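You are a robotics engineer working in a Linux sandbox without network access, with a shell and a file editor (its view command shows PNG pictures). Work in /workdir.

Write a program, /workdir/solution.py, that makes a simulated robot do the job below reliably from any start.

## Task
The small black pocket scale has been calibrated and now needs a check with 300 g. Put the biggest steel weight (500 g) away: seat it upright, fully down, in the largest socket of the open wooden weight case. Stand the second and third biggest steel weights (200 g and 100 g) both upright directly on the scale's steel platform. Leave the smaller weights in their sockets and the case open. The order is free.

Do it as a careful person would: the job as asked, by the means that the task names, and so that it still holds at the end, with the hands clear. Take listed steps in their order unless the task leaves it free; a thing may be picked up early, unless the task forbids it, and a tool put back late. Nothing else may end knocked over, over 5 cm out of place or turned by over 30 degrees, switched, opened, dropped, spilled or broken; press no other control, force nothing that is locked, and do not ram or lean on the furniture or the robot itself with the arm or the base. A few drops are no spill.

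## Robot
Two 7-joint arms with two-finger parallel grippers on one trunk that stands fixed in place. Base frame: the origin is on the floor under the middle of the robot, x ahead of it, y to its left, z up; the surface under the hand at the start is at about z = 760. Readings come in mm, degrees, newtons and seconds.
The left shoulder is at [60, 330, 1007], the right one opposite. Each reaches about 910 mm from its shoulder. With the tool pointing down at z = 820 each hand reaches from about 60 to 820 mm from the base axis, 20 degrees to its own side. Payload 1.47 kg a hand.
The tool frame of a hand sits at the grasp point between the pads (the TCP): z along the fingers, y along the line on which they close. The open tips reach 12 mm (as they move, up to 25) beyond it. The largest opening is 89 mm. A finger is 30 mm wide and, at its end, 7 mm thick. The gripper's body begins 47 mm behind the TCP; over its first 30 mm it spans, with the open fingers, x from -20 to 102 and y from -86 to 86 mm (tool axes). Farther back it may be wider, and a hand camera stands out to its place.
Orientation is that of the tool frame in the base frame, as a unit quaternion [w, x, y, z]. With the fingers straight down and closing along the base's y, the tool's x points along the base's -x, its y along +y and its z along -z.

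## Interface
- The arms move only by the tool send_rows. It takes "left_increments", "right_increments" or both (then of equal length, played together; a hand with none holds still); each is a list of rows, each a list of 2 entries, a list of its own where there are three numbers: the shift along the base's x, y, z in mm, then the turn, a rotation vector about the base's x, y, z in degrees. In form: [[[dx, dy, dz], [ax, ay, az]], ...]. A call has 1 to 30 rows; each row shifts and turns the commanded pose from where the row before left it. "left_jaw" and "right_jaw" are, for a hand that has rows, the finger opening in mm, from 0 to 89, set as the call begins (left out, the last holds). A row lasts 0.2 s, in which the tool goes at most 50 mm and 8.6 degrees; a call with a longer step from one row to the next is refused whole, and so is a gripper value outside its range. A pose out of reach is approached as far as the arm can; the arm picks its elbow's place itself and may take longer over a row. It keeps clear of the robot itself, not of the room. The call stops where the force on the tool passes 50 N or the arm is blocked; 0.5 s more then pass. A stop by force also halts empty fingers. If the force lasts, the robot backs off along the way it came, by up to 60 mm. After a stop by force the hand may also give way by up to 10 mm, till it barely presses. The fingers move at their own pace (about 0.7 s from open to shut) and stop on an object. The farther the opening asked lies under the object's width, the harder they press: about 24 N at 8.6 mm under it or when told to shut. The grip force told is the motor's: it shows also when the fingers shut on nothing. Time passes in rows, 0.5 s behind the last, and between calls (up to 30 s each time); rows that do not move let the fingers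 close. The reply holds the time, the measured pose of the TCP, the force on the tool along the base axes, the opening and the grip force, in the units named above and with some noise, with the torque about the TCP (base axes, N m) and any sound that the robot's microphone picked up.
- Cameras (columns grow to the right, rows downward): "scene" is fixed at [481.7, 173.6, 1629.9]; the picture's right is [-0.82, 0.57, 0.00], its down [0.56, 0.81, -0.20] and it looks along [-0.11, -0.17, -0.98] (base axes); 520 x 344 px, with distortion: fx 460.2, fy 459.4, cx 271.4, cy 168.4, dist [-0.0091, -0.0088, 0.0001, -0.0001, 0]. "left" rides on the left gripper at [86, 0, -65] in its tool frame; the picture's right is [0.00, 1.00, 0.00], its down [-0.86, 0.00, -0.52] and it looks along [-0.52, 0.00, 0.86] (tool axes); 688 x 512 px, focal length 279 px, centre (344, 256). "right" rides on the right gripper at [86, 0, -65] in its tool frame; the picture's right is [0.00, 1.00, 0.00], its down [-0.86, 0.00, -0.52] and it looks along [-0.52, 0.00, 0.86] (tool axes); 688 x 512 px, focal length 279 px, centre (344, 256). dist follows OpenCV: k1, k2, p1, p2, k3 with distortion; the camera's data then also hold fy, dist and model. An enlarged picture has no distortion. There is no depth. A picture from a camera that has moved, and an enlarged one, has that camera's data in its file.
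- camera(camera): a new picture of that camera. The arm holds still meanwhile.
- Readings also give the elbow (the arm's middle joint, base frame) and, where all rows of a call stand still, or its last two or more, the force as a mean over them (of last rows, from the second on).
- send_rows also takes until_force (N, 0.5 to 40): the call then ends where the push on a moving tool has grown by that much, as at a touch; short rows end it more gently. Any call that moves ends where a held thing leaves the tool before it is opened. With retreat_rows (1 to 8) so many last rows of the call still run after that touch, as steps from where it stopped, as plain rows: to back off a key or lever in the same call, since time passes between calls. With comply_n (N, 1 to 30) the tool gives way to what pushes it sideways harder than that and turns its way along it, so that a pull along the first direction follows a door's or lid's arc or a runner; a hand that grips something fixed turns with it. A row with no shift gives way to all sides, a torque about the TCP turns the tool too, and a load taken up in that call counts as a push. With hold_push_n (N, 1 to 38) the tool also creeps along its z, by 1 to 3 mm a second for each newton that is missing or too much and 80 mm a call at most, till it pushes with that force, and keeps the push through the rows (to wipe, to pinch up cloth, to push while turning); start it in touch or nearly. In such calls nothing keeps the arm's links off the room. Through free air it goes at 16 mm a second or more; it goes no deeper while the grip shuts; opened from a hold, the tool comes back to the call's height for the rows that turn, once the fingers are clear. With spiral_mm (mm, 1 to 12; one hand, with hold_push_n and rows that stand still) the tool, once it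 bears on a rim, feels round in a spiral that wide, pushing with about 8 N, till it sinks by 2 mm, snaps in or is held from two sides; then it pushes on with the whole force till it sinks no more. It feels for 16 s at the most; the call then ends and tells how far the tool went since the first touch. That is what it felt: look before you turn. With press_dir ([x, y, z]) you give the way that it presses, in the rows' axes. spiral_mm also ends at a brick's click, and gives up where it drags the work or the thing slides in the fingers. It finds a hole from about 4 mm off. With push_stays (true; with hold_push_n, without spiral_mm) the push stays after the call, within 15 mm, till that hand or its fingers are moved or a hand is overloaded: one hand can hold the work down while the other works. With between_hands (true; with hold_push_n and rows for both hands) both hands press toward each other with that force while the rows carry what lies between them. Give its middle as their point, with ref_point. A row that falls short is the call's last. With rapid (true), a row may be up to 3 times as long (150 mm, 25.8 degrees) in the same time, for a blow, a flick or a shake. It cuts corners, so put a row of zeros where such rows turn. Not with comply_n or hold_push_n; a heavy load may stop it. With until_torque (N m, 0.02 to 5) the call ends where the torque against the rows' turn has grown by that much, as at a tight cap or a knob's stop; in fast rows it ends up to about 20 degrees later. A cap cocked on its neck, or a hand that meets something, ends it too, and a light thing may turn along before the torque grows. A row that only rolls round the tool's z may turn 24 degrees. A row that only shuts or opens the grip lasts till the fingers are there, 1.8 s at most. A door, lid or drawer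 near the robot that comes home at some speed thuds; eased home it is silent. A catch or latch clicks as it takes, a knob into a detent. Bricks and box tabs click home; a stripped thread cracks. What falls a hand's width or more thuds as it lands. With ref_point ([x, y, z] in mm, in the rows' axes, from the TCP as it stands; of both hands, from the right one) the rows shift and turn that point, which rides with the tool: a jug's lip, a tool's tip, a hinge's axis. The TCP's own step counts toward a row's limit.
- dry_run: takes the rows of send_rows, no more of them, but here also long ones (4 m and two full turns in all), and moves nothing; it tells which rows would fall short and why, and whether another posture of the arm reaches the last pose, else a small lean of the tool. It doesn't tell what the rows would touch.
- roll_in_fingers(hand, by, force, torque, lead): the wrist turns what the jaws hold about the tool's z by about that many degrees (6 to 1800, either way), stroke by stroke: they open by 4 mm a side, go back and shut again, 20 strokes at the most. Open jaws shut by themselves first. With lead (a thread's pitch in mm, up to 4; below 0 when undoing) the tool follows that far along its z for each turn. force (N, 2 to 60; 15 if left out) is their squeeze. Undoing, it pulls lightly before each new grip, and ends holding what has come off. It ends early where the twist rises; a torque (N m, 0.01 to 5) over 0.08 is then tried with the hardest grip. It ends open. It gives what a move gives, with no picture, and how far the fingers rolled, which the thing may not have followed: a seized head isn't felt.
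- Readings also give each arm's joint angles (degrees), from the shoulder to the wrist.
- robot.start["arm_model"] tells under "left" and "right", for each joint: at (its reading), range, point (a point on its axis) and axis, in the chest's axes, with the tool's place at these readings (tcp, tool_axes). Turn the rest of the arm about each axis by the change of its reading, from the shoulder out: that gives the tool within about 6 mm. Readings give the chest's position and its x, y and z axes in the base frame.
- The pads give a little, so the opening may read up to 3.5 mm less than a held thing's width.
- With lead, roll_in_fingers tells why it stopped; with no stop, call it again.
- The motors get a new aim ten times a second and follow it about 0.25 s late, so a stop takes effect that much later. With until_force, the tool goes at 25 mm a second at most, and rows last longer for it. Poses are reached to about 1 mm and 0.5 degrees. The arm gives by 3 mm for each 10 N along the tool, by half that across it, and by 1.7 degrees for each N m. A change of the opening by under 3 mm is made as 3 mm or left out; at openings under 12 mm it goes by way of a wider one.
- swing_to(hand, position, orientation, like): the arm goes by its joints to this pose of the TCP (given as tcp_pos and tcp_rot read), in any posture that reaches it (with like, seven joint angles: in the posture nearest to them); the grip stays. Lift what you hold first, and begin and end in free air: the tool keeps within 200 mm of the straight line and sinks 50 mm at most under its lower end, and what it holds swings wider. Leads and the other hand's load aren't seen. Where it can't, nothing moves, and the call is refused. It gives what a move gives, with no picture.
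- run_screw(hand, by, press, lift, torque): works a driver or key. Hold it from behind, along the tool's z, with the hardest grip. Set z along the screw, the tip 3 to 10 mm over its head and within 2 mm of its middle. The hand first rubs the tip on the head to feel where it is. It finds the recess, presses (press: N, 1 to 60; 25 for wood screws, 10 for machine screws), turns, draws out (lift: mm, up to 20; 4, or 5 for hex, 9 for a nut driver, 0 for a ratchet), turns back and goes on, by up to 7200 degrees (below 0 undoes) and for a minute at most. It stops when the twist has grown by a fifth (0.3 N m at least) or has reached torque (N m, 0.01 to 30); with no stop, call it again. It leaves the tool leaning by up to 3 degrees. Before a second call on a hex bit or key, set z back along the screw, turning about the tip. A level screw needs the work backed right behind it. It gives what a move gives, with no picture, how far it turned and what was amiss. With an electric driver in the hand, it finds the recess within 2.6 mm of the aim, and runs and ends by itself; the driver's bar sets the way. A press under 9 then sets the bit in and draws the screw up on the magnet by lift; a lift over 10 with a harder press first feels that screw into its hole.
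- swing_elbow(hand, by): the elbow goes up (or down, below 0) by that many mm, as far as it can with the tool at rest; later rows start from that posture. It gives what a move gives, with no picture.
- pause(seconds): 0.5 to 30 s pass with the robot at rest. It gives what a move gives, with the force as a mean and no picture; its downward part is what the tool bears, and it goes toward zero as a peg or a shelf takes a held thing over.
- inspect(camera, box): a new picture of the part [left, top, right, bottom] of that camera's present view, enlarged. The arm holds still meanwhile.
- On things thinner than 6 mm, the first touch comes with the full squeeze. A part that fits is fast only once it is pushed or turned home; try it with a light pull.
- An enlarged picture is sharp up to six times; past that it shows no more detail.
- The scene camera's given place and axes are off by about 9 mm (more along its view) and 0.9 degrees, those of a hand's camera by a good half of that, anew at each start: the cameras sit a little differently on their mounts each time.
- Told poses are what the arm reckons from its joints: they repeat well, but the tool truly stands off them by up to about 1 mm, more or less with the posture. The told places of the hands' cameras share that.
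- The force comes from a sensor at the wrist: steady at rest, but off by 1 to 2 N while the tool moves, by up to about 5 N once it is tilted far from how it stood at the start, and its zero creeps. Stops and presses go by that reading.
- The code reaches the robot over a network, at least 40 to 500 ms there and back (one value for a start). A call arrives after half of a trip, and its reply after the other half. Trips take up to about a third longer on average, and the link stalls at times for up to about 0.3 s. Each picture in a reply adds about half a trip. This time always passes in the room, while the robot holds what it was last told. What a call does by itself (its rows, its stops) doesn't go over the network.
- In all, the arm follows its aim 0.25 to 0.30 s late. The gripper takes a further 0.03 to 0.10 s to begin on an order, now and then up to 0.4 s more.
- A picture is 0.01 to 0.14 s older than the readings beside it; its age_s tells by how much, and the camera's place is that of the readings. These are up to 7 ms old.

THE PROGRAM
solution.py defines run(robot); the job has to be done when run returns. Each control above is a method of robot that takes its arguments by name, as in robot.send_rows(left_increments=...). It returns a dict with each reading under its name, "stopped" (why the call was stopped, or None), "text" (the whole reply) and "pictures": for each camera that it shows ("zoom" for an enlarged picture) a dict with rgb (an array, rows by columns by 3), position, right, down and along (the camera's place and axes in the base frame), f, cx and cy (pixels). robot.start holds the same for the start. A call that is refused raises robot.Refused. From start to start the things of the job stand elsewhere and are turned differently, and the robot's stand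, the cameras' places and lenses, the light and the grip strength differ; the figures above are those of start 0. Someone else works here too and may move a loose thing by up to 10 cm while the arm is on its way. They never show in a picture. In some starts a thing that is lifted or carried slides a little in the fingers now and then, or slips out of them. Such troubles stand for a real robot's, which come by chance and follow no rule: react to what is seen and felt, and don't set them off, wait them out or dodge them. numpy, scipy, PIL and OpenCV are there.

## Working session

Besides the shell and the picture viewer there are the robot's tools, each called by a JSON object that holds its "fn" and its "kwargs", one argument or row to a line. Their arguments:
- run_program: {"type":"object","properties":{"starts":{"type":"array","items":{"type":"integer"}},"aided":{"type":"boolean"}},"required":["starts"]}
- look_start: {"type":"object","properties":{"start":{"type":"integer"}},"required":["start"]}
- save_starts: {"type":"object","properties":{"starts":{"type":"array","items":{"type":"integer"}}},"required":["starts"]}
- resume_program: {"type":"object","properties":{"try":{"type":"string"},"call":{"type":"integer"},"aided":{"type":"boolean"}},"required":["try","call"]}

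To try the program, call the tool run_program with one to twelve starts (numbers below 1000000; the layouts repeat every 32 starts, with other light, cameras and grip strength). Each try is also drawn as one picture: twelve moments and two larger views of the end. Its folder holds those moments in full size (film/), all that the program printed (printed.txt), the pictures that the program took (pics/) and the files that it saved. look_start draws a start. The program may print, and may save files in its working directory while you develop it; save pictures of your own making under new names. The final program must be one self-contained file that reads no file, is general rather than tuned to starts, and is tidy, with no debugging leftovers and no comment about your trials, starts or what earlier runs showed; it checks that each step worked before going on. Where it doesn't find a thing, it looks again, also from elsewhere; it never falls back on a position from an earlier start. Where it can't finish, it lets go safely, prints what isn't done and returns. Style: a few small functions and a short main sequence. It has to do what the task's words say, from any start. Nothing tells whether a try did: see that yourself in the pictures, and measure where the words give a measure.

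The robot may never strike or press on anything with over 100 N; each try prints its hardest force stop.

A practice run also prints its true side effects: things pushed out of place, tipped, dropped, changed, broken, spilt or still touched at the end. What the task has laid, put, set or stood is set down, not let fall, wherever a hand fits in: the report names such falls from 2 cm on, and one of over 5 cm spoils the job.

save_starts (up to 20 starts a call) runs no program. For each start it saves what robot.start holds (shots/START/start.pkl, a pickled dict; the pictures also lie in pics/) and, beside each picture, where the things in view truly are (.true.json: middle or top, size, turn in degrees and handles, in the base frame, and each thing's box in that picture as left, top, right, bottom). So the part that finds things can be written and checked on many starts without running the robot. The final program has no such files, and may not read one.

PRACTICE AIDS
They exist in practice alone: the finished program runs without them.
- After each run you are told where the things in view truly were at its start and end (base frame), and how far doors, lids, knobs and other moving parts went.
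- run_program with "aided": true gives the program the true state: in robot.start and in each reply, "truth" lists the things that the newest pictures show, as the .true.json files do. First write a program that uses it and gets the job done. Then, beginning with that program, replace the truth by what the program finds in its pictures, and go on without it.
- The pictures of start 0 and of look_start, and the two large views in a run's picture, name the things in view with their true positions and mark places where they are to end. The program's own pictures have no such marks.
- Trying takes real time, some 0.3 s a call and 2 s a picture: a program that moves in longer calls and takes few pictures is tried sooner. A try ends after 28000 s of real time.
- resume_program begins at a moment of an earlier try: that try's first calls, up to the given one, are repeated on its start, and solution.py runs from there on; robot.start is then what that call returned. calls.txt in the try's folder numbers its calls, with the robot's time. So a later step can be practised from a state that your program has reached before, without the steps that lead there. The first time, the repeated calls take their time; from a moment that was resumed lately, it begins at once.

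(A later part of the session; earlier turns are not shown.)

View /workdir/dev/scenes0.png

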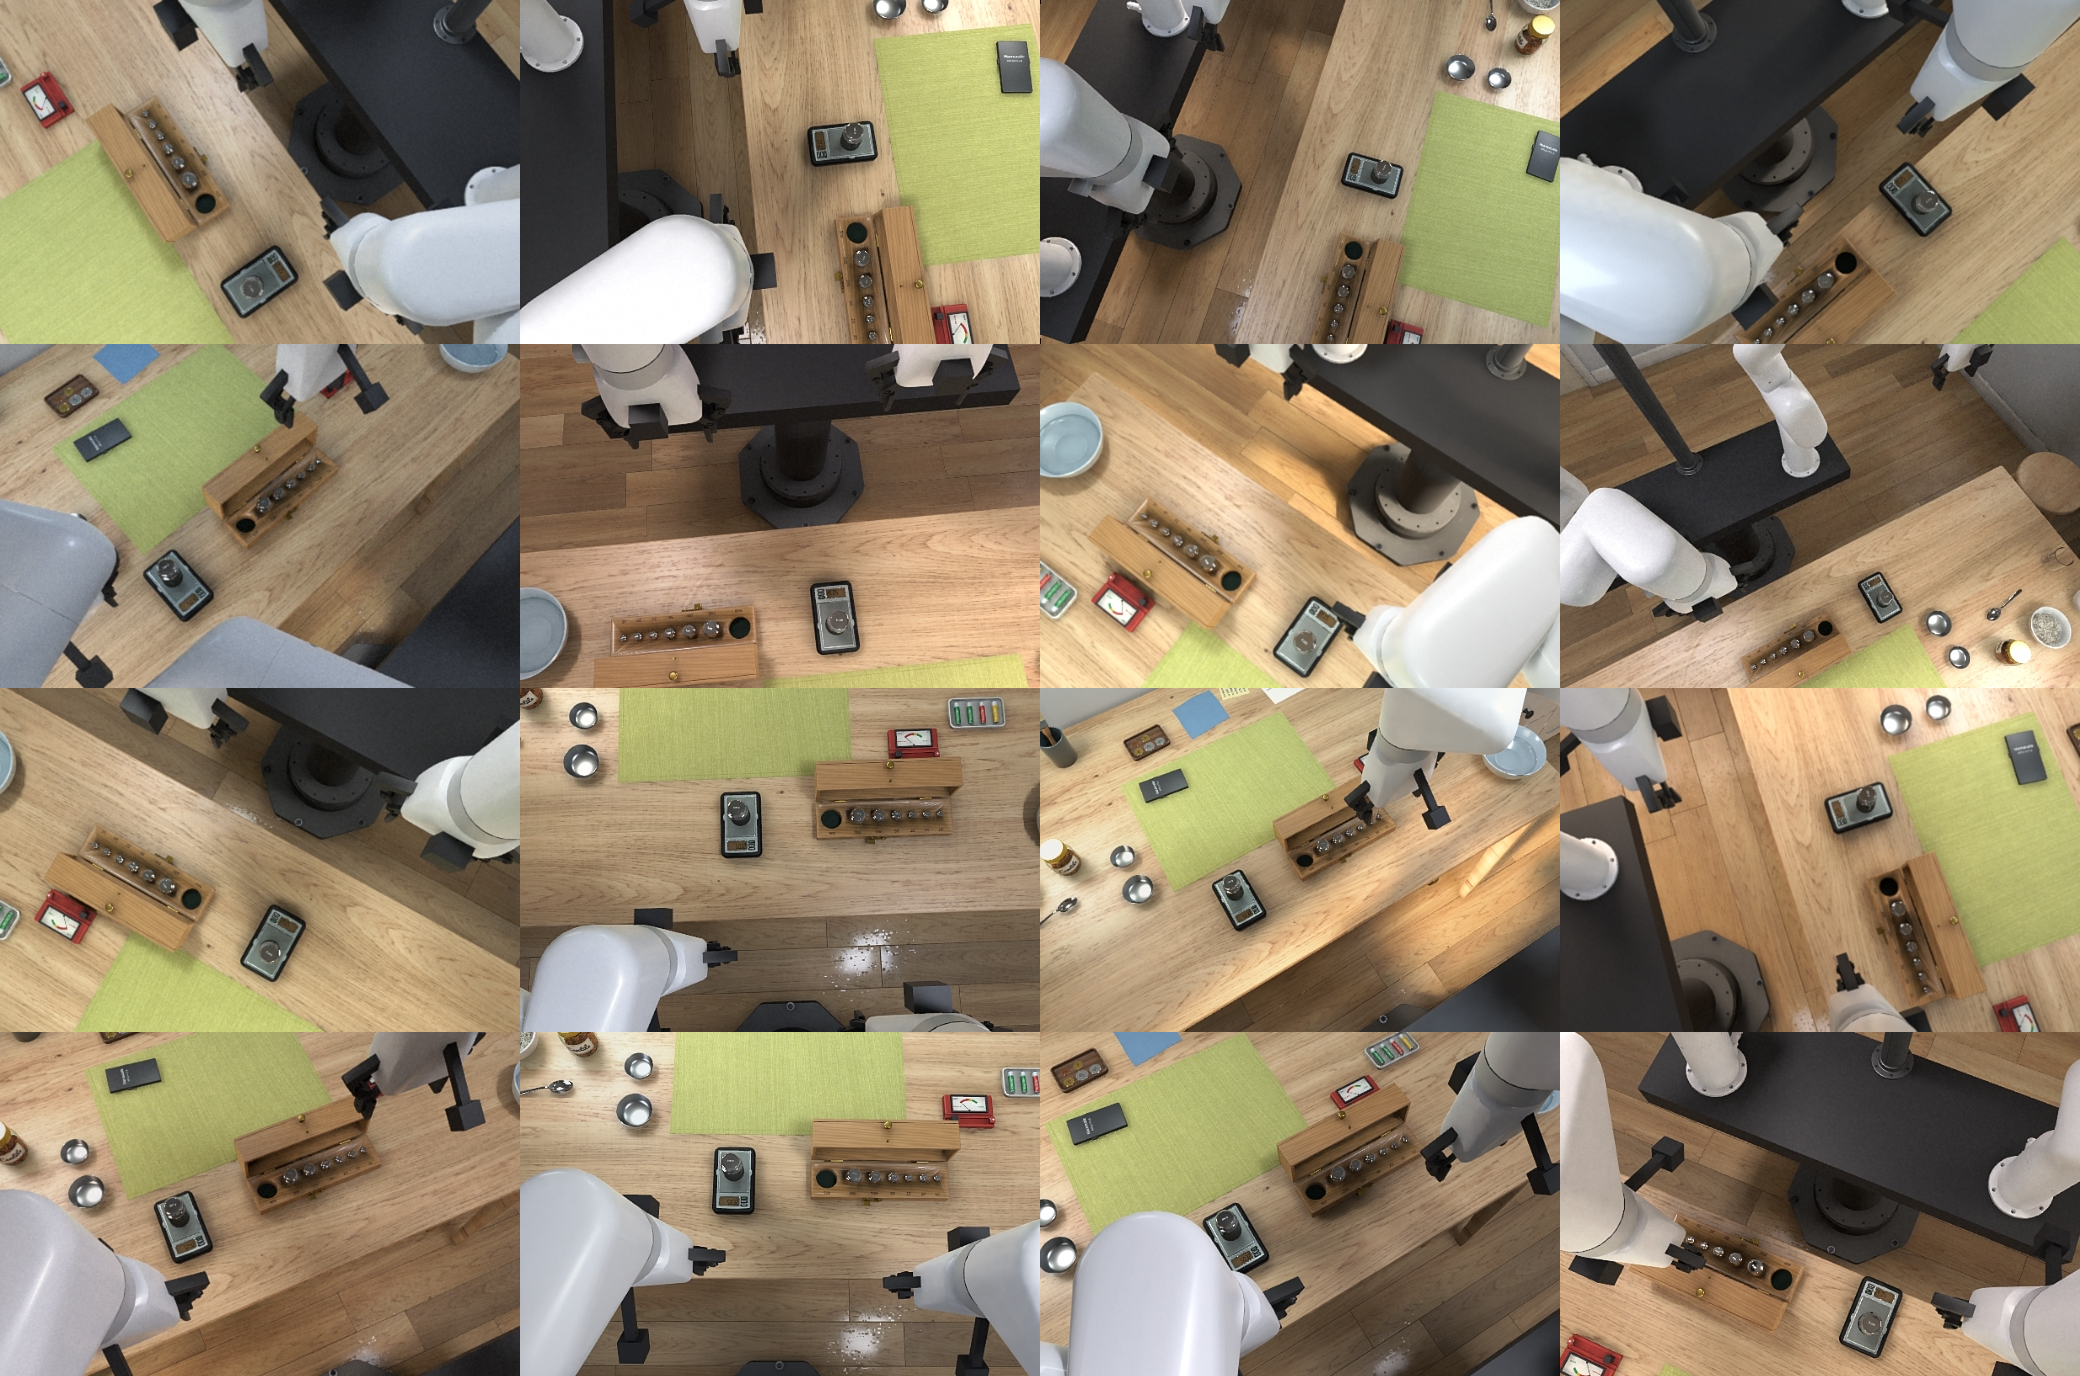

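```bash
cd /workdir; python3 - <<'E'
from PIL import Image
W=Image.new('RGB',(688*3,512*3))
for i,(s,c) in enumerate([(1,'left'),(1,'right'),(2,'left'),(3,'right'),(7,'left'),(7,'right'),(15,'left'),(15,'right'),(29,'right')]):
    im=Image.open(f'/workdir/shots/{s}/pics/000_{c}.png').convert('RGB')
    W.paste(im,((i%3)*688,(i//3)*512))
W.save(f'/workdir/dev/hands.png')
E
```

```text
(no output)
```

View /workdir/dev/hands.png

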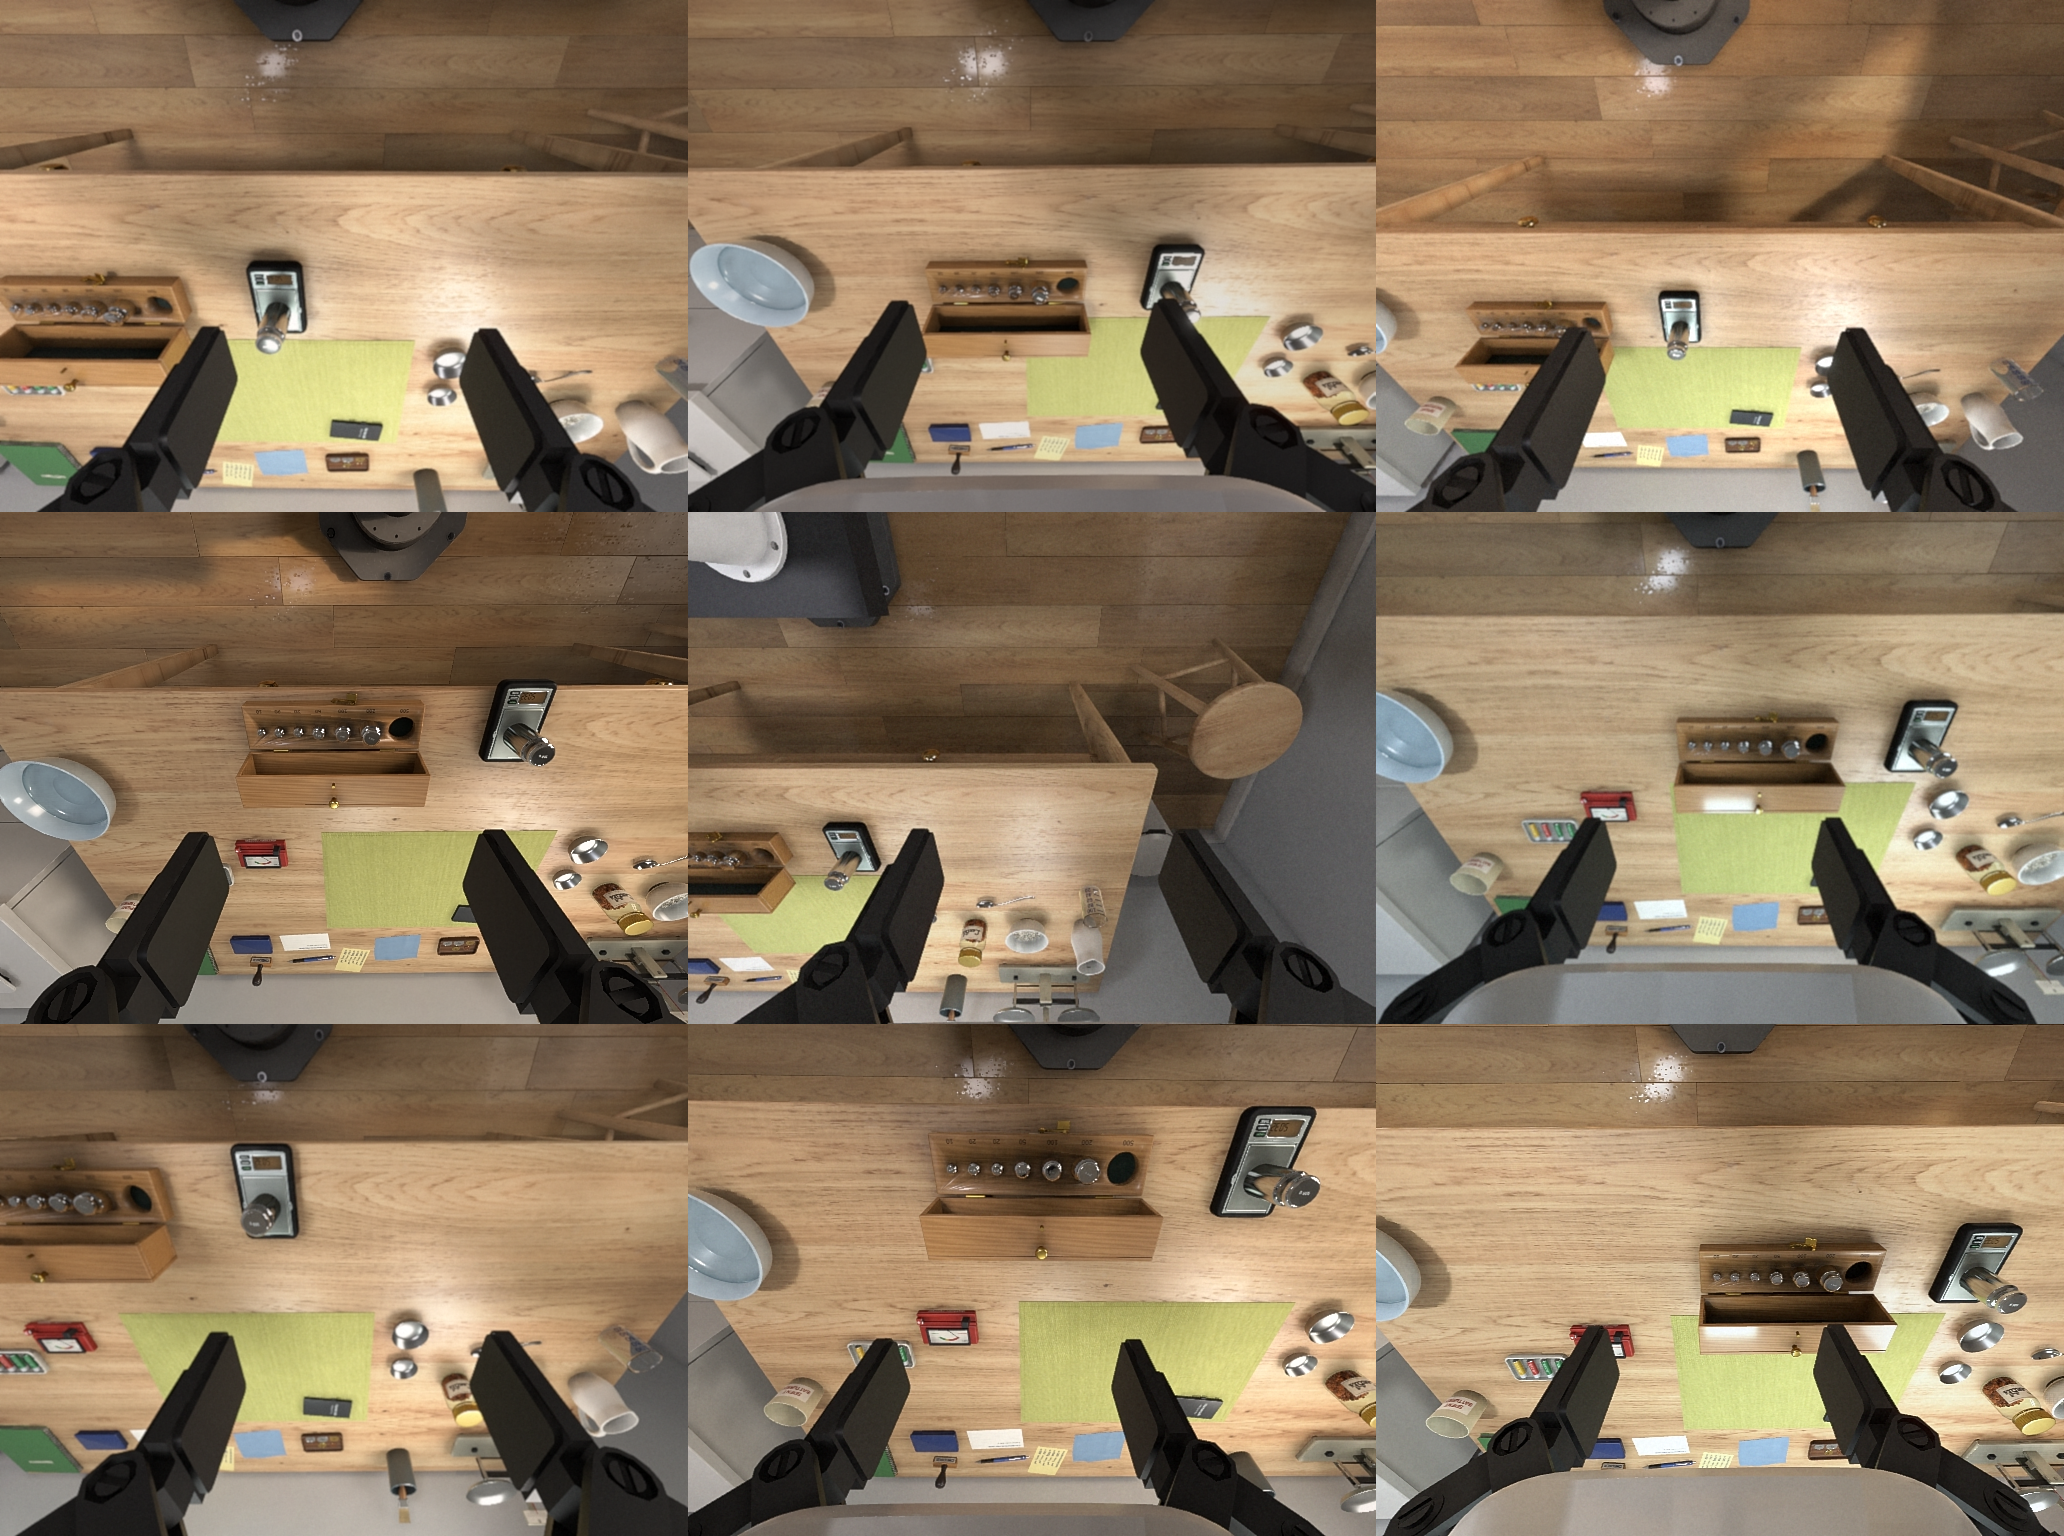

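```bash
cd /workdir; cat > dev/mounts.py <<'E'
import json,pickle
import numpy as np
from scipy.spatial.transform import Rotation as Rot
np.set_printoptions(precision=2,suppress=True)
for s in range(0,32,2):
    d=pickle.load(open(f'shots/{s}/start.pkl','rb'))
    o=[]
    for h in ['left','right']:
        p=d['pictures'][h]; q=d[h+'_tcp_rot']; R=Rot.from_quat(q[1:]+q[:1]).as_matrix()
        o+= [R.T@(p['position']-d[h+'_tcp_pos']),R.T@p['along'],p['f'],p.get('dist')]
    print(s,*o)
E
python3 dev/mounts.py
cat > solution.py <<'E'
import numpy as np, pickle
from scipy.spatial.transform import Rotation as Rot

def pose(r,h):
    q=r[h+'_tcp_rot']; return np.array(r[h+'_tcp_pos']),Rot.from_quat(list(q[1:])+[q[0]])
DOWN=Rot.from_quat([0,1,0,0])
def run(robot):
    st={'r':robot.start}
    T={t['name']:t for t in robot.start['truth']} if isinstance(robot.start['truth'],list) else robot.start['truth']
    print(type(robot.start['truth']), list(T))
    def go(h,p,R,jaw=None):
        p0,R0=pose(st['r'],h)
        d=np.array(p)-p0; a=np.degrees((R*R0.inv()).as_rotvec())
        n=int(max(np.linalg.norm(d)/35,np.linalg.norm(a)/7))+1
        kw={h+'_increments':[[list(d/n),list(a/n)]]*n}
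        if jaw is not None: kw[h+'_jaw']=jaw
        st['r']=robot.send_rows(**kw); return st['r']
    W=np.array(T['calibration weight']['centre']); S=np.array(T['five hundred gram socket']['top'])
    r=go('right',[300,-350,1100],DOWN)
    print(r['text']); print(r.keys(), r['pictures'].keys())
    r=go('left',[W[0],W[1],900],DOWN)
    c=robot.camera(camera='left'); print(c['text']); print(c.keys())
    z=robot.inspect(camera='left',box=[244,100,444,300]); print(z['text']); print({k:(v if k!='rgb' else v.shape) for k,v in z['pictures']['zoom'].items()})
    r=go('left',[W[0]-60,W[1],870],Rot.from_euler('y',-25,degrees=True)*DOWN)
    robot.camera(camera='left')
    robot.inspect(camera='left',box=[244,130,444,330])
    r=go('left',[S[0]-60,S[1],900],DOWN)
    r=go('left',[S[0],S[1]-45,890],DOWN)
    robot.camera(camera='left')
    r=go('left',[S[0]-70,S[1]-45,850],Rot.from_euler('y',-25,degrees=True)*DOWN)
    robot.camera(camera='left')
    robot.inspect(camera='left',box=[224,130,464,330])
    print(robot.dry_run(left_increments=[[[400,0,0],[0,0,0]]]))
E
```

```text
0 [ 86.6   0.  -65. ] [-0.52 -0.    0.86] 279.4 None [ 86.4  -0.4 -64.1] [-0.52  0.    0.86] 279.4 None
2 [ 86.3   0.6 -64.5] [-0.52  0.    0.86] 279.4 None [ 86.8   0.2 -64.2] [-0.52  0.    0.86] 279.4 None
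4 [ 86.4   0.6 -64.3] [-0.52  0.    0.86] 279.4 None [ 86.7    0.23 -64.2 ] [-0.52  0.    0.86] 279.4 None
6 [ 85.7   -0.13 -64.6 ] [-0.52 -0.    0.86] 279.4 None [ 86.1   0.3 -64.2] [-0.52 -0.    0.86] 279.4 None
8 [ 85.9   0.1 -64.7] [-0.52  0.    0.86] 279.4 None [ 85.93   0.17 -64.23] [-0.52  0.    0.86] 279.4 None
10 [ 86.3   0.3 -64.5] [-0.52  0.    0.86] 279.4 None [ 86.5   0.5 -64.2] [-0.52 -0.    0.86] 279.4 None
12 [ 85.97  -0.   -64.77] [-0.51  0.    0.86] 279.4 None [ 86.3   0.4 -64. ] [-0.52 -0.    0.86] 279.4 None
14 [ 86.36  -0.07 -64.66] [-0.52  0.    0.85] 279.4 None [ 85.97   0.4  -64.47] [-0.52 -0.    0.86] 279.4 None
16 [ 86.3   0.4 -64.5] [-0.52 -0.    0.86] 279.4 None [ 86.27   0.23 -64.47] [-0.52 -0.    0.86] 279.4 None
18 [ 85.5   -0.07 -64.7 ] [-0.52 -0.    0.86] 279.4 None [ 86.1   0.3 -64.3] [-0.52  0.    0.86] 279.4 None
20 [ 86.6   0.5 -64.4] [-0.52 -0.    0.86] 279.4 None [ 86.8   0.1 -64. ] [-0.52  0.    0.86] 279.4 None
22 [ 85.93   0.04 -64.33] [-0.52  0.    0.86] 279.4 None [ 86.1    0.13 -64.1 ] [-0.52  0.    0.86] 279.4 None
24 [ 86.2   -0.43 -64.7 ] [-0.52 -0.    0.86] 279.4 None [ 86.1  -0.3 -64.2] [-0.52  0.    0.86] 279.4 None
26 [ 86.6   0.  -64.5] [-0.52 -0.    0.86] 279.4 None [ 86.07  -0.37 -63.37] [-0.52 -0.    0.86] 279.4 None
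28 [ 86.9   0.  -64.6] [-0.52  0.    0.86] 279.4 None [ 86.9  -0.1 -64. ] [-0.52  0.    0.86] 279.4 None
30 [ 86.27  -0.6  -64.67] [-0.52 -0.    0.86] 279.4 None [ 86.    -0.37 -64.1 ] [-0.52  0.    0.86] 279.4 None
```

{"fn": "run_program", "kwargs": {
  "starts": [0],
  "aided": true
}}

```text
start 0: the program ran to its end; ended at 12 s after 14 calls; force stops 0; side effects: none; picture: runs/003_start0/film.png
truly, at the start (base frame, mm): calibration weight middle [534.0, 196.0, 814.0], turned -90.0 degrees; five hundred gram socket top [523.0, 25.0, 766.0], turned -90.0 degrees; two hundred gram weight middle [523.0, -22.0, 790.0], turned -109.0 degrees; pocket scale platform top [534.0, 196.0, 781.0], turned -90.0 degrees; hundred gram weight middle [523.0, -62.0, 788.0], turned -98.0 degrees; tare key middle [471.0, 176.0, 780.0], slid to -0.0 (shut 0.0, open 1.0); mode key middle [478.0, 176.0, 780.0], slid to -0.0 (shut 0.0, open 1.0); power key middle [484.0, 176.0, 779.0], slid to -0.0 (shut 0.0, open 1.0); pocket scale middle [520.0, 196.0, 771.0], turned -90.0 degrees; case hook middle [481.0, -57.0, 775.0], turned to 70.0 degrees (shut 0.0, open 70.0); weight case lid middle [591.0, -74.0, 820.0], turned to 92.0 degrees (shut 0.0, open 92.0); fifty gram weight middle [523.0, -96.0, 787.0], turned -87.0 degrees; twenty gram weight middle [523.0, -125.0, 787.0], turned -76.0 degrees; weight case middle [520.0, -74.0, 773.0], turned -90.0 degrees; twenty gram weight middle [523.0, -152.0, 787.0], turned -65.0 degrees; weighing dish middle [655.0, 325.0, 771.0], turned -90.0 degrees
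truly, at the end (base frame, mm): calibration weight middle [534.0, 196.0, 814.0], turned -90.0 degrees; five hundred gram socket top [523.0, 25.0, 766.0], turned -90.0 degrees; two hundred gram weight middle [523.0, -22.0, 790.0], turned -109.0 degrees; pocket scale platform top [534.0, 196.0, 781.0], turned -90.0 degrees; hundred gram weight middle [523.0, -62.0, 788.0], turned -98.0 degrees; case hook middle [481.0, -57.0, 775.0], turned to 70.0 degrees (shut 0.0, open 70.0); weight case middle [520.0, -74.0, 773.0], turned -90.0 degrees; fifty gram weight middle [523.0, -96.0, 787.0], turned -87.0 degrees; twenty gram weight middle [523.0, -125.0, 787.0], turned -76.0 degrees; weight case lid middle [591.0, -74.0, 820.0], turned to 92.0 degrees (shut 0.0, open 92.0); twenty gram weight middle [523.0, -152.0, 787.0], turned -65.0 degrees; ten gram weight middle [523.0, -178.0, 787.0], turned -54.0 degrees; mode key middle [478.0, 176.0, 780.0], slid to -0.0 (shut 0.0, open 1.0); power key middle [484.0, 176.0, 779.0], slid to -0.0 (shut 0.0, open 1.0); pocket scale middle [520.0, 196.0, 771.0], turned -90.0 degrees; tester slider middle [644.0, -287.0, 777.0], slid to 0.0 (shut 0.0, open 20.0)
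truly, parts that move: tare key slides from 0 (shut) to 1 (open) mm: -0 at the start, -0 to -0 on the way, -0 at the end; mode key slides from 0 (shut) to 1 (open) mm: -0 at the start, -0 to -0 on the way, -0 at the end; power key slides from 0 (shut) to 1 (open) mm: -0 at the start, -0 to -0 on the way, -0 at the end; case hook turns from 0 (shut) to 70 (open) degrees: 70 at the start, 70 to 70 on the way, 70 at the end; weight case lid turns from 0 (shut) to 92 (open) degrees: 92 at the start, 92 to 92 on the way, 92 at the end; tester slider slides from 0 (shut) to 20 (open) mm: 0 at the start, 0 to 0 on the way, 0 at the end
[{'name': 'calibration weight', 'centre': [534.0, 196.0, 814.0], 'size': [38.0, 38.0, 66.0], 'yaw': -90.0, 'tilt': 0, 'foot_top_z': [781.0, 847.0]}, {'name': 'five hundred gram socket', 'top': [523.0, 25.0, 766.0], 'size': [40.0, 40.0], 'yaw': -90.0}, {'name': 'two hundred gram weight', 'centre': [523.0, -22.0, 790.0], 'size': [28.0, 28.0, 49.0], 'yaw': -109.0, 'tilt': 0, 'foot_top_z': [766.0, 815.0]}, {'name': 'pocket scale platform', 'top': [534.0, 196.0, 781.0], 'size': [55.0, 78.0], 'yaw': -90.0}, {'name': 'hundred gram weight', 'centre': [523.0, -62.0, 788.0], 'size': [22.0, 22.0, 39.0], 'yaw': -98.0, 'tilt': 0, 'foot_top_z': [768.0, 807.0]}, {'name': 'case hook', 'centre': [481.0, -57.0, 775.0], 'handles': [[117.0, 519.0, 1439.0]], 'moves': 'turns', 'axis': [-1.0, 0.0, 0.0], 'pivot': [483.0, -73.0, 774.0], 'now': 70.0, 'shut_open': [0.0, 70.0]}, {'name': 'weight case', 'centre': [520.0, -74.0, 773.0], 'size': [256.0, 68.0, 26.0], 'yaw': -90.0, 'tilt': 0, 'foot_top_z': [760.0, 786.0]}, {'name': 'fifty gram weight', 'centre': [523.0, -96.0, 787.0], 'size': [18.0, 18.0, 31.0], 'yaw': -87.0, 'tilt': 0, 'foot_top_z': [772.0, 803.0]}, {'name': 'twenty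 gram weight', 'centre': [523.0, -125.0, 787.0], 'size': [13.0, 13.0, 23.0], 'yaw': -76.0, 'tilt': 0, 'foot_top_z': [776.0, 798.0]}, {'name': 'weight case lid', 'centre': [591.0, -74.0, 820.0], 'handles': [[596.0, -74.0, 865.0]], 'moves': 'turns', 'axis': [0.0, 1.0, 0.0], 'pivot': [555.0, -74.0, 786.0], 'now': 92.0, 'shut_open': [0.0, 92.0]}, {'name': 'twenty gram weight', 'centre': [523.0, -152.0, 787.0], 'size': [13.0, 13.0, 23.0], 'yaw': -65.0, 'tilt': 0, 'foot_top_z': [776.0, 798.0]}, {'name': 'ten gram weight', 'centre': [523.0, -178.0, 787.0], 'size': [10.0, 10.0, 18.0], 'yaw': -54.0, 'tilt': 0, 'foot_top_z': [778.0, 796.0]}, {'name': 'mode key', 'centre': [478.0, 176.0, 780.0], 'handles': [[478.0, 176.0, 781.0]], 'moves': 'slides', 'axis': [0.0, 0.0, -1.0], 'now': -0.0, 'shut_open': [0.0, 1.0]}, {'name': 'power key', 'centre': [484.0, 176.0, 779.0], 'handles': [[484.0, 176.0, 781.0]], 'moves': 'slides', 'axis': [0.0, 0.0, -1.0], 'now': -0.0, 'shut_open': [0.0, 1.0]}, {'name': 'pocket scale', 'centre': [520.0, 196.0, 771.0], 'size': [77.0, 127.0, 21.0], 'yaw': -90.0, 'tilt': 0, 'foot_top_z': [760.0, 781.0]}, {'name': 'tester slider', 'centre': [644.0, -287.0, 777.0], 'handles': [[109.0, -657.0, 1543.0]], 'moves': 'slides', 'axis': [0.0, -1.0, 0.0], 'now': 0.0, 'shut_open': [0.0, 20.0]}], 'pictures': {}}
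```

```bash
cd /workdir/runs/003_start0; ls . pics; cut -c1-400 printed.txt | head -70; cat calls.txt | cut -c1-200
```

```text
.:
calls.txt
film
film.png
pics
printed.txt
solution.py

pics:
000_left.json
000_left.png
000_right.json
000_right.png
000_scene.json
000_scene.png
003_left.json
003_left.png
004_zoom.json
004_zoom.png
007_left.json
007_left.png
008_zoom.json
008_zoom.png
011_left.json
011_left.png
014_left.json
014_left.png
015_zoom.json
015_zoom.png
<class 'list'> ['calibration weight', 'five hundred gram socket', 'two hundred gram weight', 'pocket scale platform', 'hundred gram weight', 'tare key', 'mode key', 'power key', 'pocket scale', 'case hook', 'weight case lid', 'fifty gram weight', 'twenty gram weight', 'weight case', 'weighing dish']
clock: 2.4
left_tcp_pos: [396.0, 239.9, 1040.1]
left_tcp_rot: [0.0, 0.0, 1.0, 0.0]
left_wrist_force: [-0.1, 0.3, 0.1]
left_wrist_torque: [-0.04, -0.02, 0.01]
left_grip_width: 88.7
left_finger_force: 0.1
left_joint angles: [73.8, -39.3, -43.7, 128.0, -26.1, 83.3, -139.4]
left_elbow: [50.9, 490.1, 1258.0]
right_tcp_pos: [299.6, -350.8, 1099.8]
right_tcp_rot: [0.001, 0.0, 1.0, 0.002]
right_wrist_force: [-0.1, 0.0, 0.0]
right_wrist_torque: [0.01, 0.0, 0.0]
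right_grip_width: 88.7
right_finger_force: 0.2
right_joint angles: [31.6, -50.7, -20.2, 131.7, -15.4, 96.8, -163.4]
right_elbow: [-97.1, -448.0, 1231.1]
right joints allow a turn about the tool's z of: [360.0, -90.0]
chest position: [0.1, -0.2, 1007.0]
chest axes: [[1.0, 0.0, 0.0], [0.0, 1.0, 0.0], [0.0, 0.0, 1.0]]
dict_keys(['stopped', 'text', 'clock', 'left_tcp_pos', 'left_tcp_rot', 'left_wrist_force', 'left_wrist_torque', 'left_grip_width', 'left_finger_force', 'left_joint angles', 'left_elbow', 'right_tcp_pos', 'right_tcp_rot', 'right_wrist_force', 'right_wrist_torque', 'right_grip_width', 'right_finger_force', 'right_joint angles', 'right_elbow', "right joints allow a turn about the tool's z of", 'chest
taken
dict_keys(['stopped', 'text', 'taken', 'truth', 'pictures'])
2.56 times; it has an f, cx and cy of its own
{'position': array([447.6, 196.5, 965.4]), 'right': array([-2.e-04,  1.e+00, -1.e-04]), 'down': array([8.576e-01, 2.000e-04, 5.143e-01]), 'along': array([ 0.5143, -0.    , -0.8576]), 'f': 715.3, 'cx': 344.0, 'cy': 399.4, 'age_s': 0.024, 'rgb': (512, 688, 3)}
{'stopped': None, 'text': 'left hand would fall short: row 1 (row 1: the arm is stretched; short by 61.0 mm and 0.0 degrees; no clear posture reaches the last pose from here)', 'left hand would fall short': 'row 1 (row 1: the arm is stretched; short by 61.0 mm and 0.0 degrees; no clear posture reaches the last pose from here)', 'truth': [{'name': 'calibration weight', 'centre': [534.0, 196.0, 814.
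1 2.4 s send_rows
2 4.3 s send_rows
3 4.3 s camera
4 4.5 s inspect
5 6.0 s send_rows
6 6.1 s camera
7 6.2 s inspect
8 8.6 s send_rows
9 10.0 s send_rows
10 10.1 s camera
11 11.6 s send_rows
12 11.7 s camera
13 11.8 s inspect
14 11.9 s dry_run
```

```bash
cd /workdir; cat > dev/mont.py <<'E'
import sys
from PIL import Image
out=sys.argv[1]; cols=int(sys.argv[2]); fs=sys.argv[3:]
ims=[Image.open(f).convert('RGB') for f in fs]
w=max(i.width for i in ims);h=max(i.height for i in ims)
W=Image.new('RGB',(w*cols,h*((len(ims)+cols-1)//cols)))
for k,i in enumerate(ims): W.paste(i,((k%cols)*w,(k//cols)*h))
W.save(out)
E
cd runs/003_start0/pics; python3 /workdir/dev/mont.py /workdir/dev/m.png 3 003_left.png 004_zoom.png 008_zoom.png 011_left.png 014_left.png 015_zoom.png
```

```text
(no output)
```

View /workdir/dev/m.png

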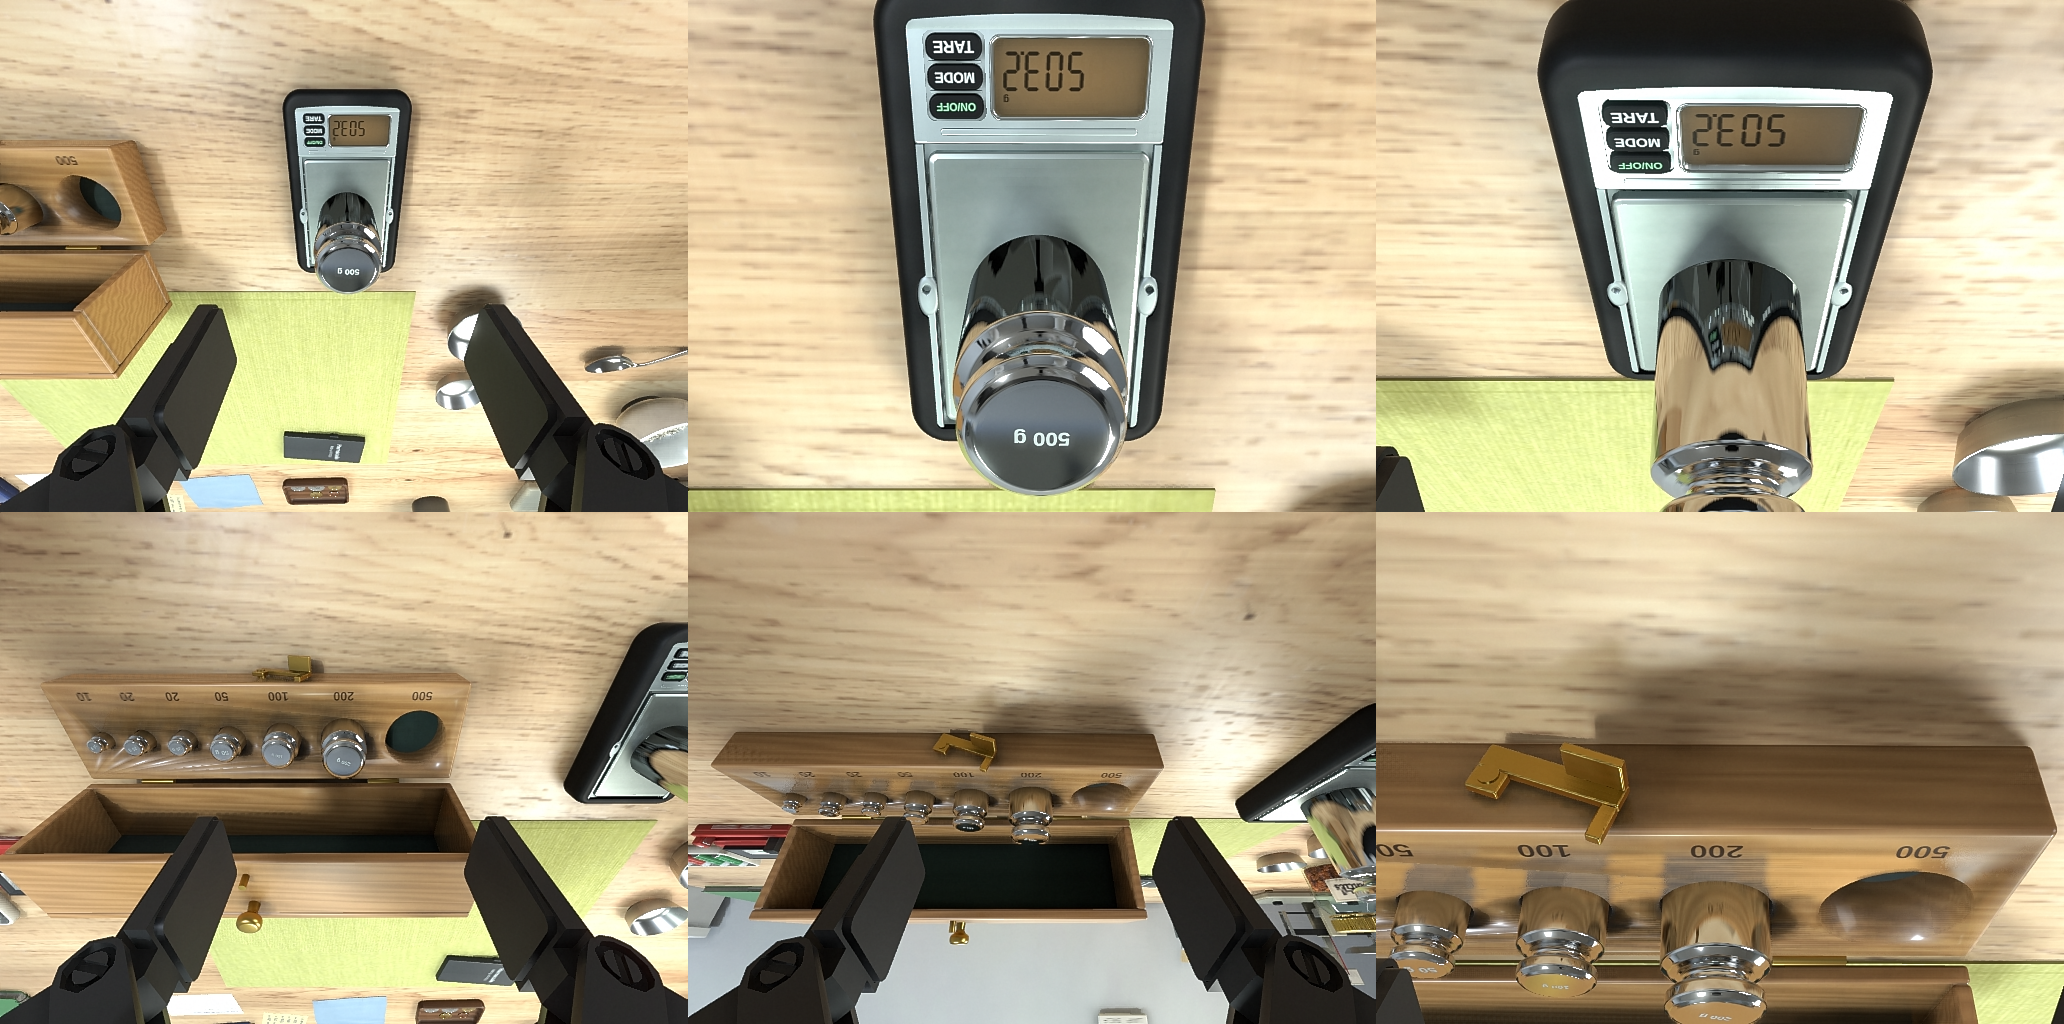

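```bash
cd /workdir; cat > solution.py <<'E'
import numpy as np, pickle
from scipy.spatial.transform import Rotation as Rot

def pose(r,h):
    q=r[h+'_tcp_rot']; return np.array(r[h+'_tcp_pos']),Rot.from_quat(list(q[1:])+[q[0]])
DOWN=Rot.from_quat([0,1,0,0])
def run(robot):
    st={'r':robot.start}
    def go(h,p,R,jaw=None):
        p0,R0=pose(st['r'],h)
        d=np.array(p)-p0; a=np.degrees((R*R0.inv()).as_rotvec())
        n=int(max(np.linalg.norm(d)/35,np.linalg.norm(a)/7))+1
        kw={h+'_increments':[[list(d/n),list(a/n)]]*n}
        if jaw is not None: kw[h+'_jaw']=jaw
        st['r']=r=robot.send_rows(**kw); print(h,r['stopped'],r[h+'_tcp_pos'],r[h+'_tcp_rot'],r[h+'_joint angles'],r[h+'_grip_width']); return r
    go('right',[400,-200,1060],DOWN)
    go('left',[400,200,1000],DOWN,32)
    go('left',[400,200,1000],Rot.from_euler('z',-90,degrees=True)*DOWN)
    Rr=Rot.from_euler('z',90,degrees=True)*Rot.from_euler('y',-59,degrees=True)*DOWN
    go('right',[400,-200,1060],Rot.from_euler('z',90,degrees=True)*DOWN)
    go('right',[400,-10,1040],Rr)
    c=robot.camera(camera='right')
    robot.inspect(camera='right',box=[254,170,434,305])
    go('left',[400,200,1000],DOWN)
    c=robot.camera(camera='right')
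E
```

```text
(no output)
```

{"fn": "run_program", "kwargs": {
  "starts": [0]
}}

```text
start 0: the program ran to its end; ended at 15 s after 9 calls; force stops 0; side effects: none; picture: runs/004_start0/film.png
truly, at the start (base frame, mm): calibration weight middle [534.0, 196.0, 814.0], turned -90.0 degrees; five hundred gram socket top [523.0, 25.0, 766.0], turned -90.0 degrees; two hundred gram weight middle [523.0, -22.0, 790.0], turned -109.0 degrees; pocket scale platform top [534.0, 196.0, 781.0], turned -90.0 degrees; hundred gram weight middle [523.0, -62.0, 788.0], turned -98.0 degrees; tare key middle [471.0, 176.0, 780.0], slid to -0.0 (shut 0.0, open 1.0); mode key middle [478.0, 176.0, 780.0], slid to -0.0 (shut 0.0, open 1.0); power key middle [484.0, 176.0, 779.0], slid to -0.0 (shut 0.0, open 1.0); pocket scale middle [520.0, 196.0, 771.0], turned -90.0 degrees; case hook middle [481.0, -57.0, 775.0], turned to 70.0 degrees (shut 0.0, open 70.0); weight case lid middle [591.0, -74.0, 820.0], turned to 92.0 degrees (shut 0.0, open 92.0); fifty gram weight middle [523.0, -96.0, 787.0], turned -87.0 degrees; twenty gram weight middle [523.0, -125.0, 787.0], turned -76.0 degrees; weight case middle [520.0, -74.0, 773.0], turned -90.0 degrees; twenty gram weight middle [523.0, -152.0, 787.0], turned -65.0 degrees; weighing dish middle [655.0, 325.0, 771.0], turned -90.0 degrees
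truly, at the end (base frame, mm): calibration weight middle [534.0, 196.0, 814.0], turned -90.0 degrees; five hundred gram socket top [523.0, 25.0, 766.0], turned -90.0 degrees; two hundred gram weight middle [523.0, -22.0, 790.0], turned -109.0 degrees; pocket scale platform top [534.0, 196.0, 781.0], turned -90.0 degrees; hundred gram weight middle [523.0, -62.0, 788.0], turned -98.0 degrees; tare key middle [471.0, 176.0, 780.0], slid to -0.0 (shut 0.0, open 1.0); mode key middle [478.0, 176.0, 780.0], slid to -0.0 (shut 0.0, open 1.0); power key middle [484.0, 176.0, 779.0], slid to -0.0 (shut 0.0, open 1.0); pocket scale middle [520.0, 196.0, 771.0], turned -90.0 degrees; twenty gram weight middle [523.0, -125.0, 787.0], turned -76.0 degrees; twenty gram weight middle [523.0, -152.0, 787.0], turned -65.0 degrees; fifty gram weight middle [523.0, -96.0, 787.0], turned -87.0 degrees; ten gram weight middle [523.0, -178.0, 787.0], turned -54.0 degrees; case hook middle [481.0, -57.0, 775.0], turned to 70.0 degrees (shut 0.0, open 70.0); weight case lid middle [591.0, -74.0, 820.0], turned to 92.0 degrees (shut 0.0, open 92.0); weight case middle [520.0, -74.0, 773.0], turned -90.0 degrees
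truly, parts that move: tare key slides from 0 (shut) to 1 (open) mm: -0 at the start, -0 to -0 on the way, -0 at the end; mode key slides from 0 (shut) to 1 (open) mm: -0 at the start, -0 to -0 on the way, -0 at the end; power key slides from 0 (shut) to 1 (open) mm: -0 at the start, -0 to -0 on the way, -0 at the end; case hook turns from 0 (shut) to 70 (open) degrees: 70 at the start, 70 to 70 on the way, 70 at the end; weight case lid turns from 0 (shut) to 92 (open) degrees: 92 at the start, 92 to 92 on the way, 92 at the end
right None [399.9, -200.3, 1059.8] [0.0, 0.0, 1.0, 0.001] [31.8, -22.8, -9.0, 123.8, -3.4, 78.7, -155.8] 88.7
left None [399.9, 199.9, 1000.0] [-0.001, 0.0, 1.0, 0.0] [77.4, -33.5, -46.4, 131.7, -24.5, 74.4, -136.9] 32.0
left None [400.7, 199.3, 999.7] [0.0, 0.7, 0.714, -0.003] [159.3, -114.3, -26.7, 121.8, -78.7, 155.2, -175.5] 32.0
right None [400.3, -199.1, 1059.3] [-0.001, -0.707, 0.707, -0.001] [158.6, -102.2, -26.6, 112.7, -71.9, 152.7, -175.2] 88.7
right None [399.3, -137.0, 1054.8] [-0.12, 0.697, -0.697, -0.121] [168.7, -115.7, -15.8, 120.1, -82.0, 145.9, -175.4] 88.7
left None [400.2, 199.6, 1000.3] [0.002, 0.002, 1.0, -0.001] [131.6, -93.8, -48.4, 124.7, -66.8, 125.5, -97.8] 32.0
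```

```bash
cd /workdir; python3 - <<'E'
s=open('solution.py').read()
s=s[:s.index("    go('right',[400,-200,1060],DOWN)")]+'''    go('right',[400,-200,1150],DOWN)
    go('left',[520,200,980],Rot.from_euler('y',-90,degrees=True)*DOWN,32)
    go('left',[520,60,980],Rot.from_euler('y',-90,degrees=True)*DOWN,32)
    go('right',[600,-200,1150],DOWN)
    go('right',[600,60,1150],DOWN)
    c=robot.camera(camera='right')
    robot.inspect(camera='right',box=[254,10,434,145])
'''
open('solution.py','w').write(s)
E
```

```text
(no output)
```

{"fn": "run_program", "kwargs": {
  "starts": [0],
  "aided": true
}}

```text
start 0: the program ran to its end; ended at 11 s after 7 calls; force stops 0; side effects: none; picture: runs/005_start0/film.png
truly, at the start (base frame, mm): calibration weight middle [534.0, 196.0, 814.0], turned -90.0 degrees; five hundred gram socket top [523.0, 25.0, 766.0], turned -90.0 degrees; two hundred gram weight middle [523.0, -22.0, 790.0], turned -109.0 degrees; pocket scale platform top [534.0, 196.0, 781.0], turned -90.0 degrees; hundred gram weight middle [523.0, -62.0, 788.0], turned -98.0 degrees; tare key middle [471.0, 176.0, 780.0], slid to -0.0 (shut 0.0, open 1.0); mode key middle [478.0, 176.0, 780.0], slid to -0.0 (shut 0.0, open 1.0); power key middle [484.0, 176.0, 779.0], slid to -0.0 (shut 0.0, open 1.0); pocket scale middle [520.0, 196.0, 771.0], turned -90.0 degrees; case hook middle [481.0, -57.0, 775.0], turned to 70.0 degrees (shut 0.0, open 70.0); weight case lid middle [591.0, -74.0, 820.0], turned to 92.0 degrees (shut 0.0, open 92.0); fifty gram weight middle [523.0, -96.0, 787.0], turned -87.0 degrees; twenty gram weight middle [523.0, -125.0, 787.0], turned -76.0 degrees; weight case middle [520.0, -74.0,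 773.0], turned -90.0 degrees; twenty gram weight middle [523.0, -152.0, 787.0], turned -65.0 degrees; weighing dish middle [655.0, 325.0, 771.0], turned -90.0 degrees
truly, at the end (base frame, mm): calibration weight middle [534.0, 196.0, 814.0], turned -90.0 degrees; five hundred gram socket top [523.0, 25.0, 766.0], turned -90.0 degrees; two hundred gram weight middle [523.0, -22.0, 790.0], turned -109.0 degrees; pocket scale platform top [534.0, 196.0, 781.0], turned -90.0 degrees; hundred gram weight middle [523.0, -62.0, 788.0], turned -98.0 degrees; weight case lid middle [591.0, -74.0, 820.0], turned to 92.0 degrees (shut 0.0, open 92.0); power key middle [484.0, 176.0, 779.0], slid to -0.0 (shut 0.0, open 1.0); mode key middle [478.0, 176.0, 780.0], slid to -0.0 (shut 0.0, open 1.0); tare key middle [471.0, 176.0, 780.0], slid to -0.0 (shut 0.0, open 1.0); case hook middle [481.0, -57.0, 775.0], turned to 70.0 degrees (shut 0.0, open 70.0); fifty gram weight middle [523.0, -96.0, 787.0], turned -87.0 degrees; pocket scale middle [520.0, 196.0, 771.0], turned -90.0 degrees; weight case middle [520.0, -74.0, 773.0], turned -90.0 degrees; twenty gram weight middle [523.0, -125.0, 787.0], turned -76.0 degrees; twenty gram weight middle [523.0, -152.0, 787.0], turned -65.0 degrees; ten gram weight middle [523.0, -178.0, 787.0], turned -54.0 degrees
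truly, parts that move: tare key slides from 0 (shut) to 1 (open) mm: -0 at the start, -0 to -0 on the way, -0 at the end; mode key slides from 0 (shut) to 1 (open) mm: -0 at the start, -0 to -0 on the way, -0 at the end; power key slides from 0 (shut) to 1 (open) mm: -0 at the start, -0 to -0 on the way, -0 at the end; case hook turns from 0 (shut) to 70 (open) degrees: 70 at the start, 70 to 70 on the way, 70 at the end; weight case lid turns from 0 (shut) to 92 (open) degrees: 92 at the start, 92 to 92 on the way, 92 at the end
right None [399.9, -199.9, 1150.2] [0.001, 0.0, 1.0, 0.002] [32.2, -20.2, -8.7, 106.7, -2.8, 93.2, -156.1] 88.7
left None [519.2, 199.6, 980.9] [0.707, 0.002, 0.707, -0.002] [64.3, -15.0, -38.3, 160.7, -151.0, 66.4, -22.9] 32.0
left None [520.5, 60.8, 979.5] [0.707, -0.002, 0.707, 0.002] [74.3, 4.1, -26.3, 143.8, -126.2, 67.8, -24.6] 32.0
right None [599.6, -200.1, 1151.1] [0.001, 0.0, 1.0, 0.001] [23.5, 21.8, -15.1, 58.5, 5.7, 100.3, -169.5] 88.7
right None [598.7, -78.3, 1149.9] [-0.001, 0.0, 1.0, 0.0] [27.9, 42.2, -10.8, 24.5, 8.0, 113.6, -157.0] 88.7
```

```bash
cd /workdir/runs/005_start0/; ls pics; cat calls.txt; python3 -c "
from PIL import Image
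import glob
im=Image.open(sorted(glob.glob('pics/*right.png'))[-1]); im.crop((344,0,688,256)).resize((1032,768),Image.LANCZOS).save('/workdir/dev/m.png')"; cat pics/00[5-9]_right.json
```

```text
000_left.json
000_left.png
000_right.json
000_right.png
000_scene.json
000_scene.png
007_right.json
007_right.png
008_zoom.json
008_zoom.png
1 1.6 s send_rows
2 4.8 s send_rows
3 7.0 s send_rows
4 9.6 s send_rows
5 11.2 s send_rows
6 11.2 s camera
7 11.4 s inspect
{"position": [512.1, -78.9, 1214.1], "right": [-0.0003, 1.0, 0.0005], "down": [0.8566, -0.0, 0.516], "along": [0.516, 0.0006, -0.8566], "f": 279.4, "cx": 344.0, "cy": 256.0, "age_s": 0.034}
```

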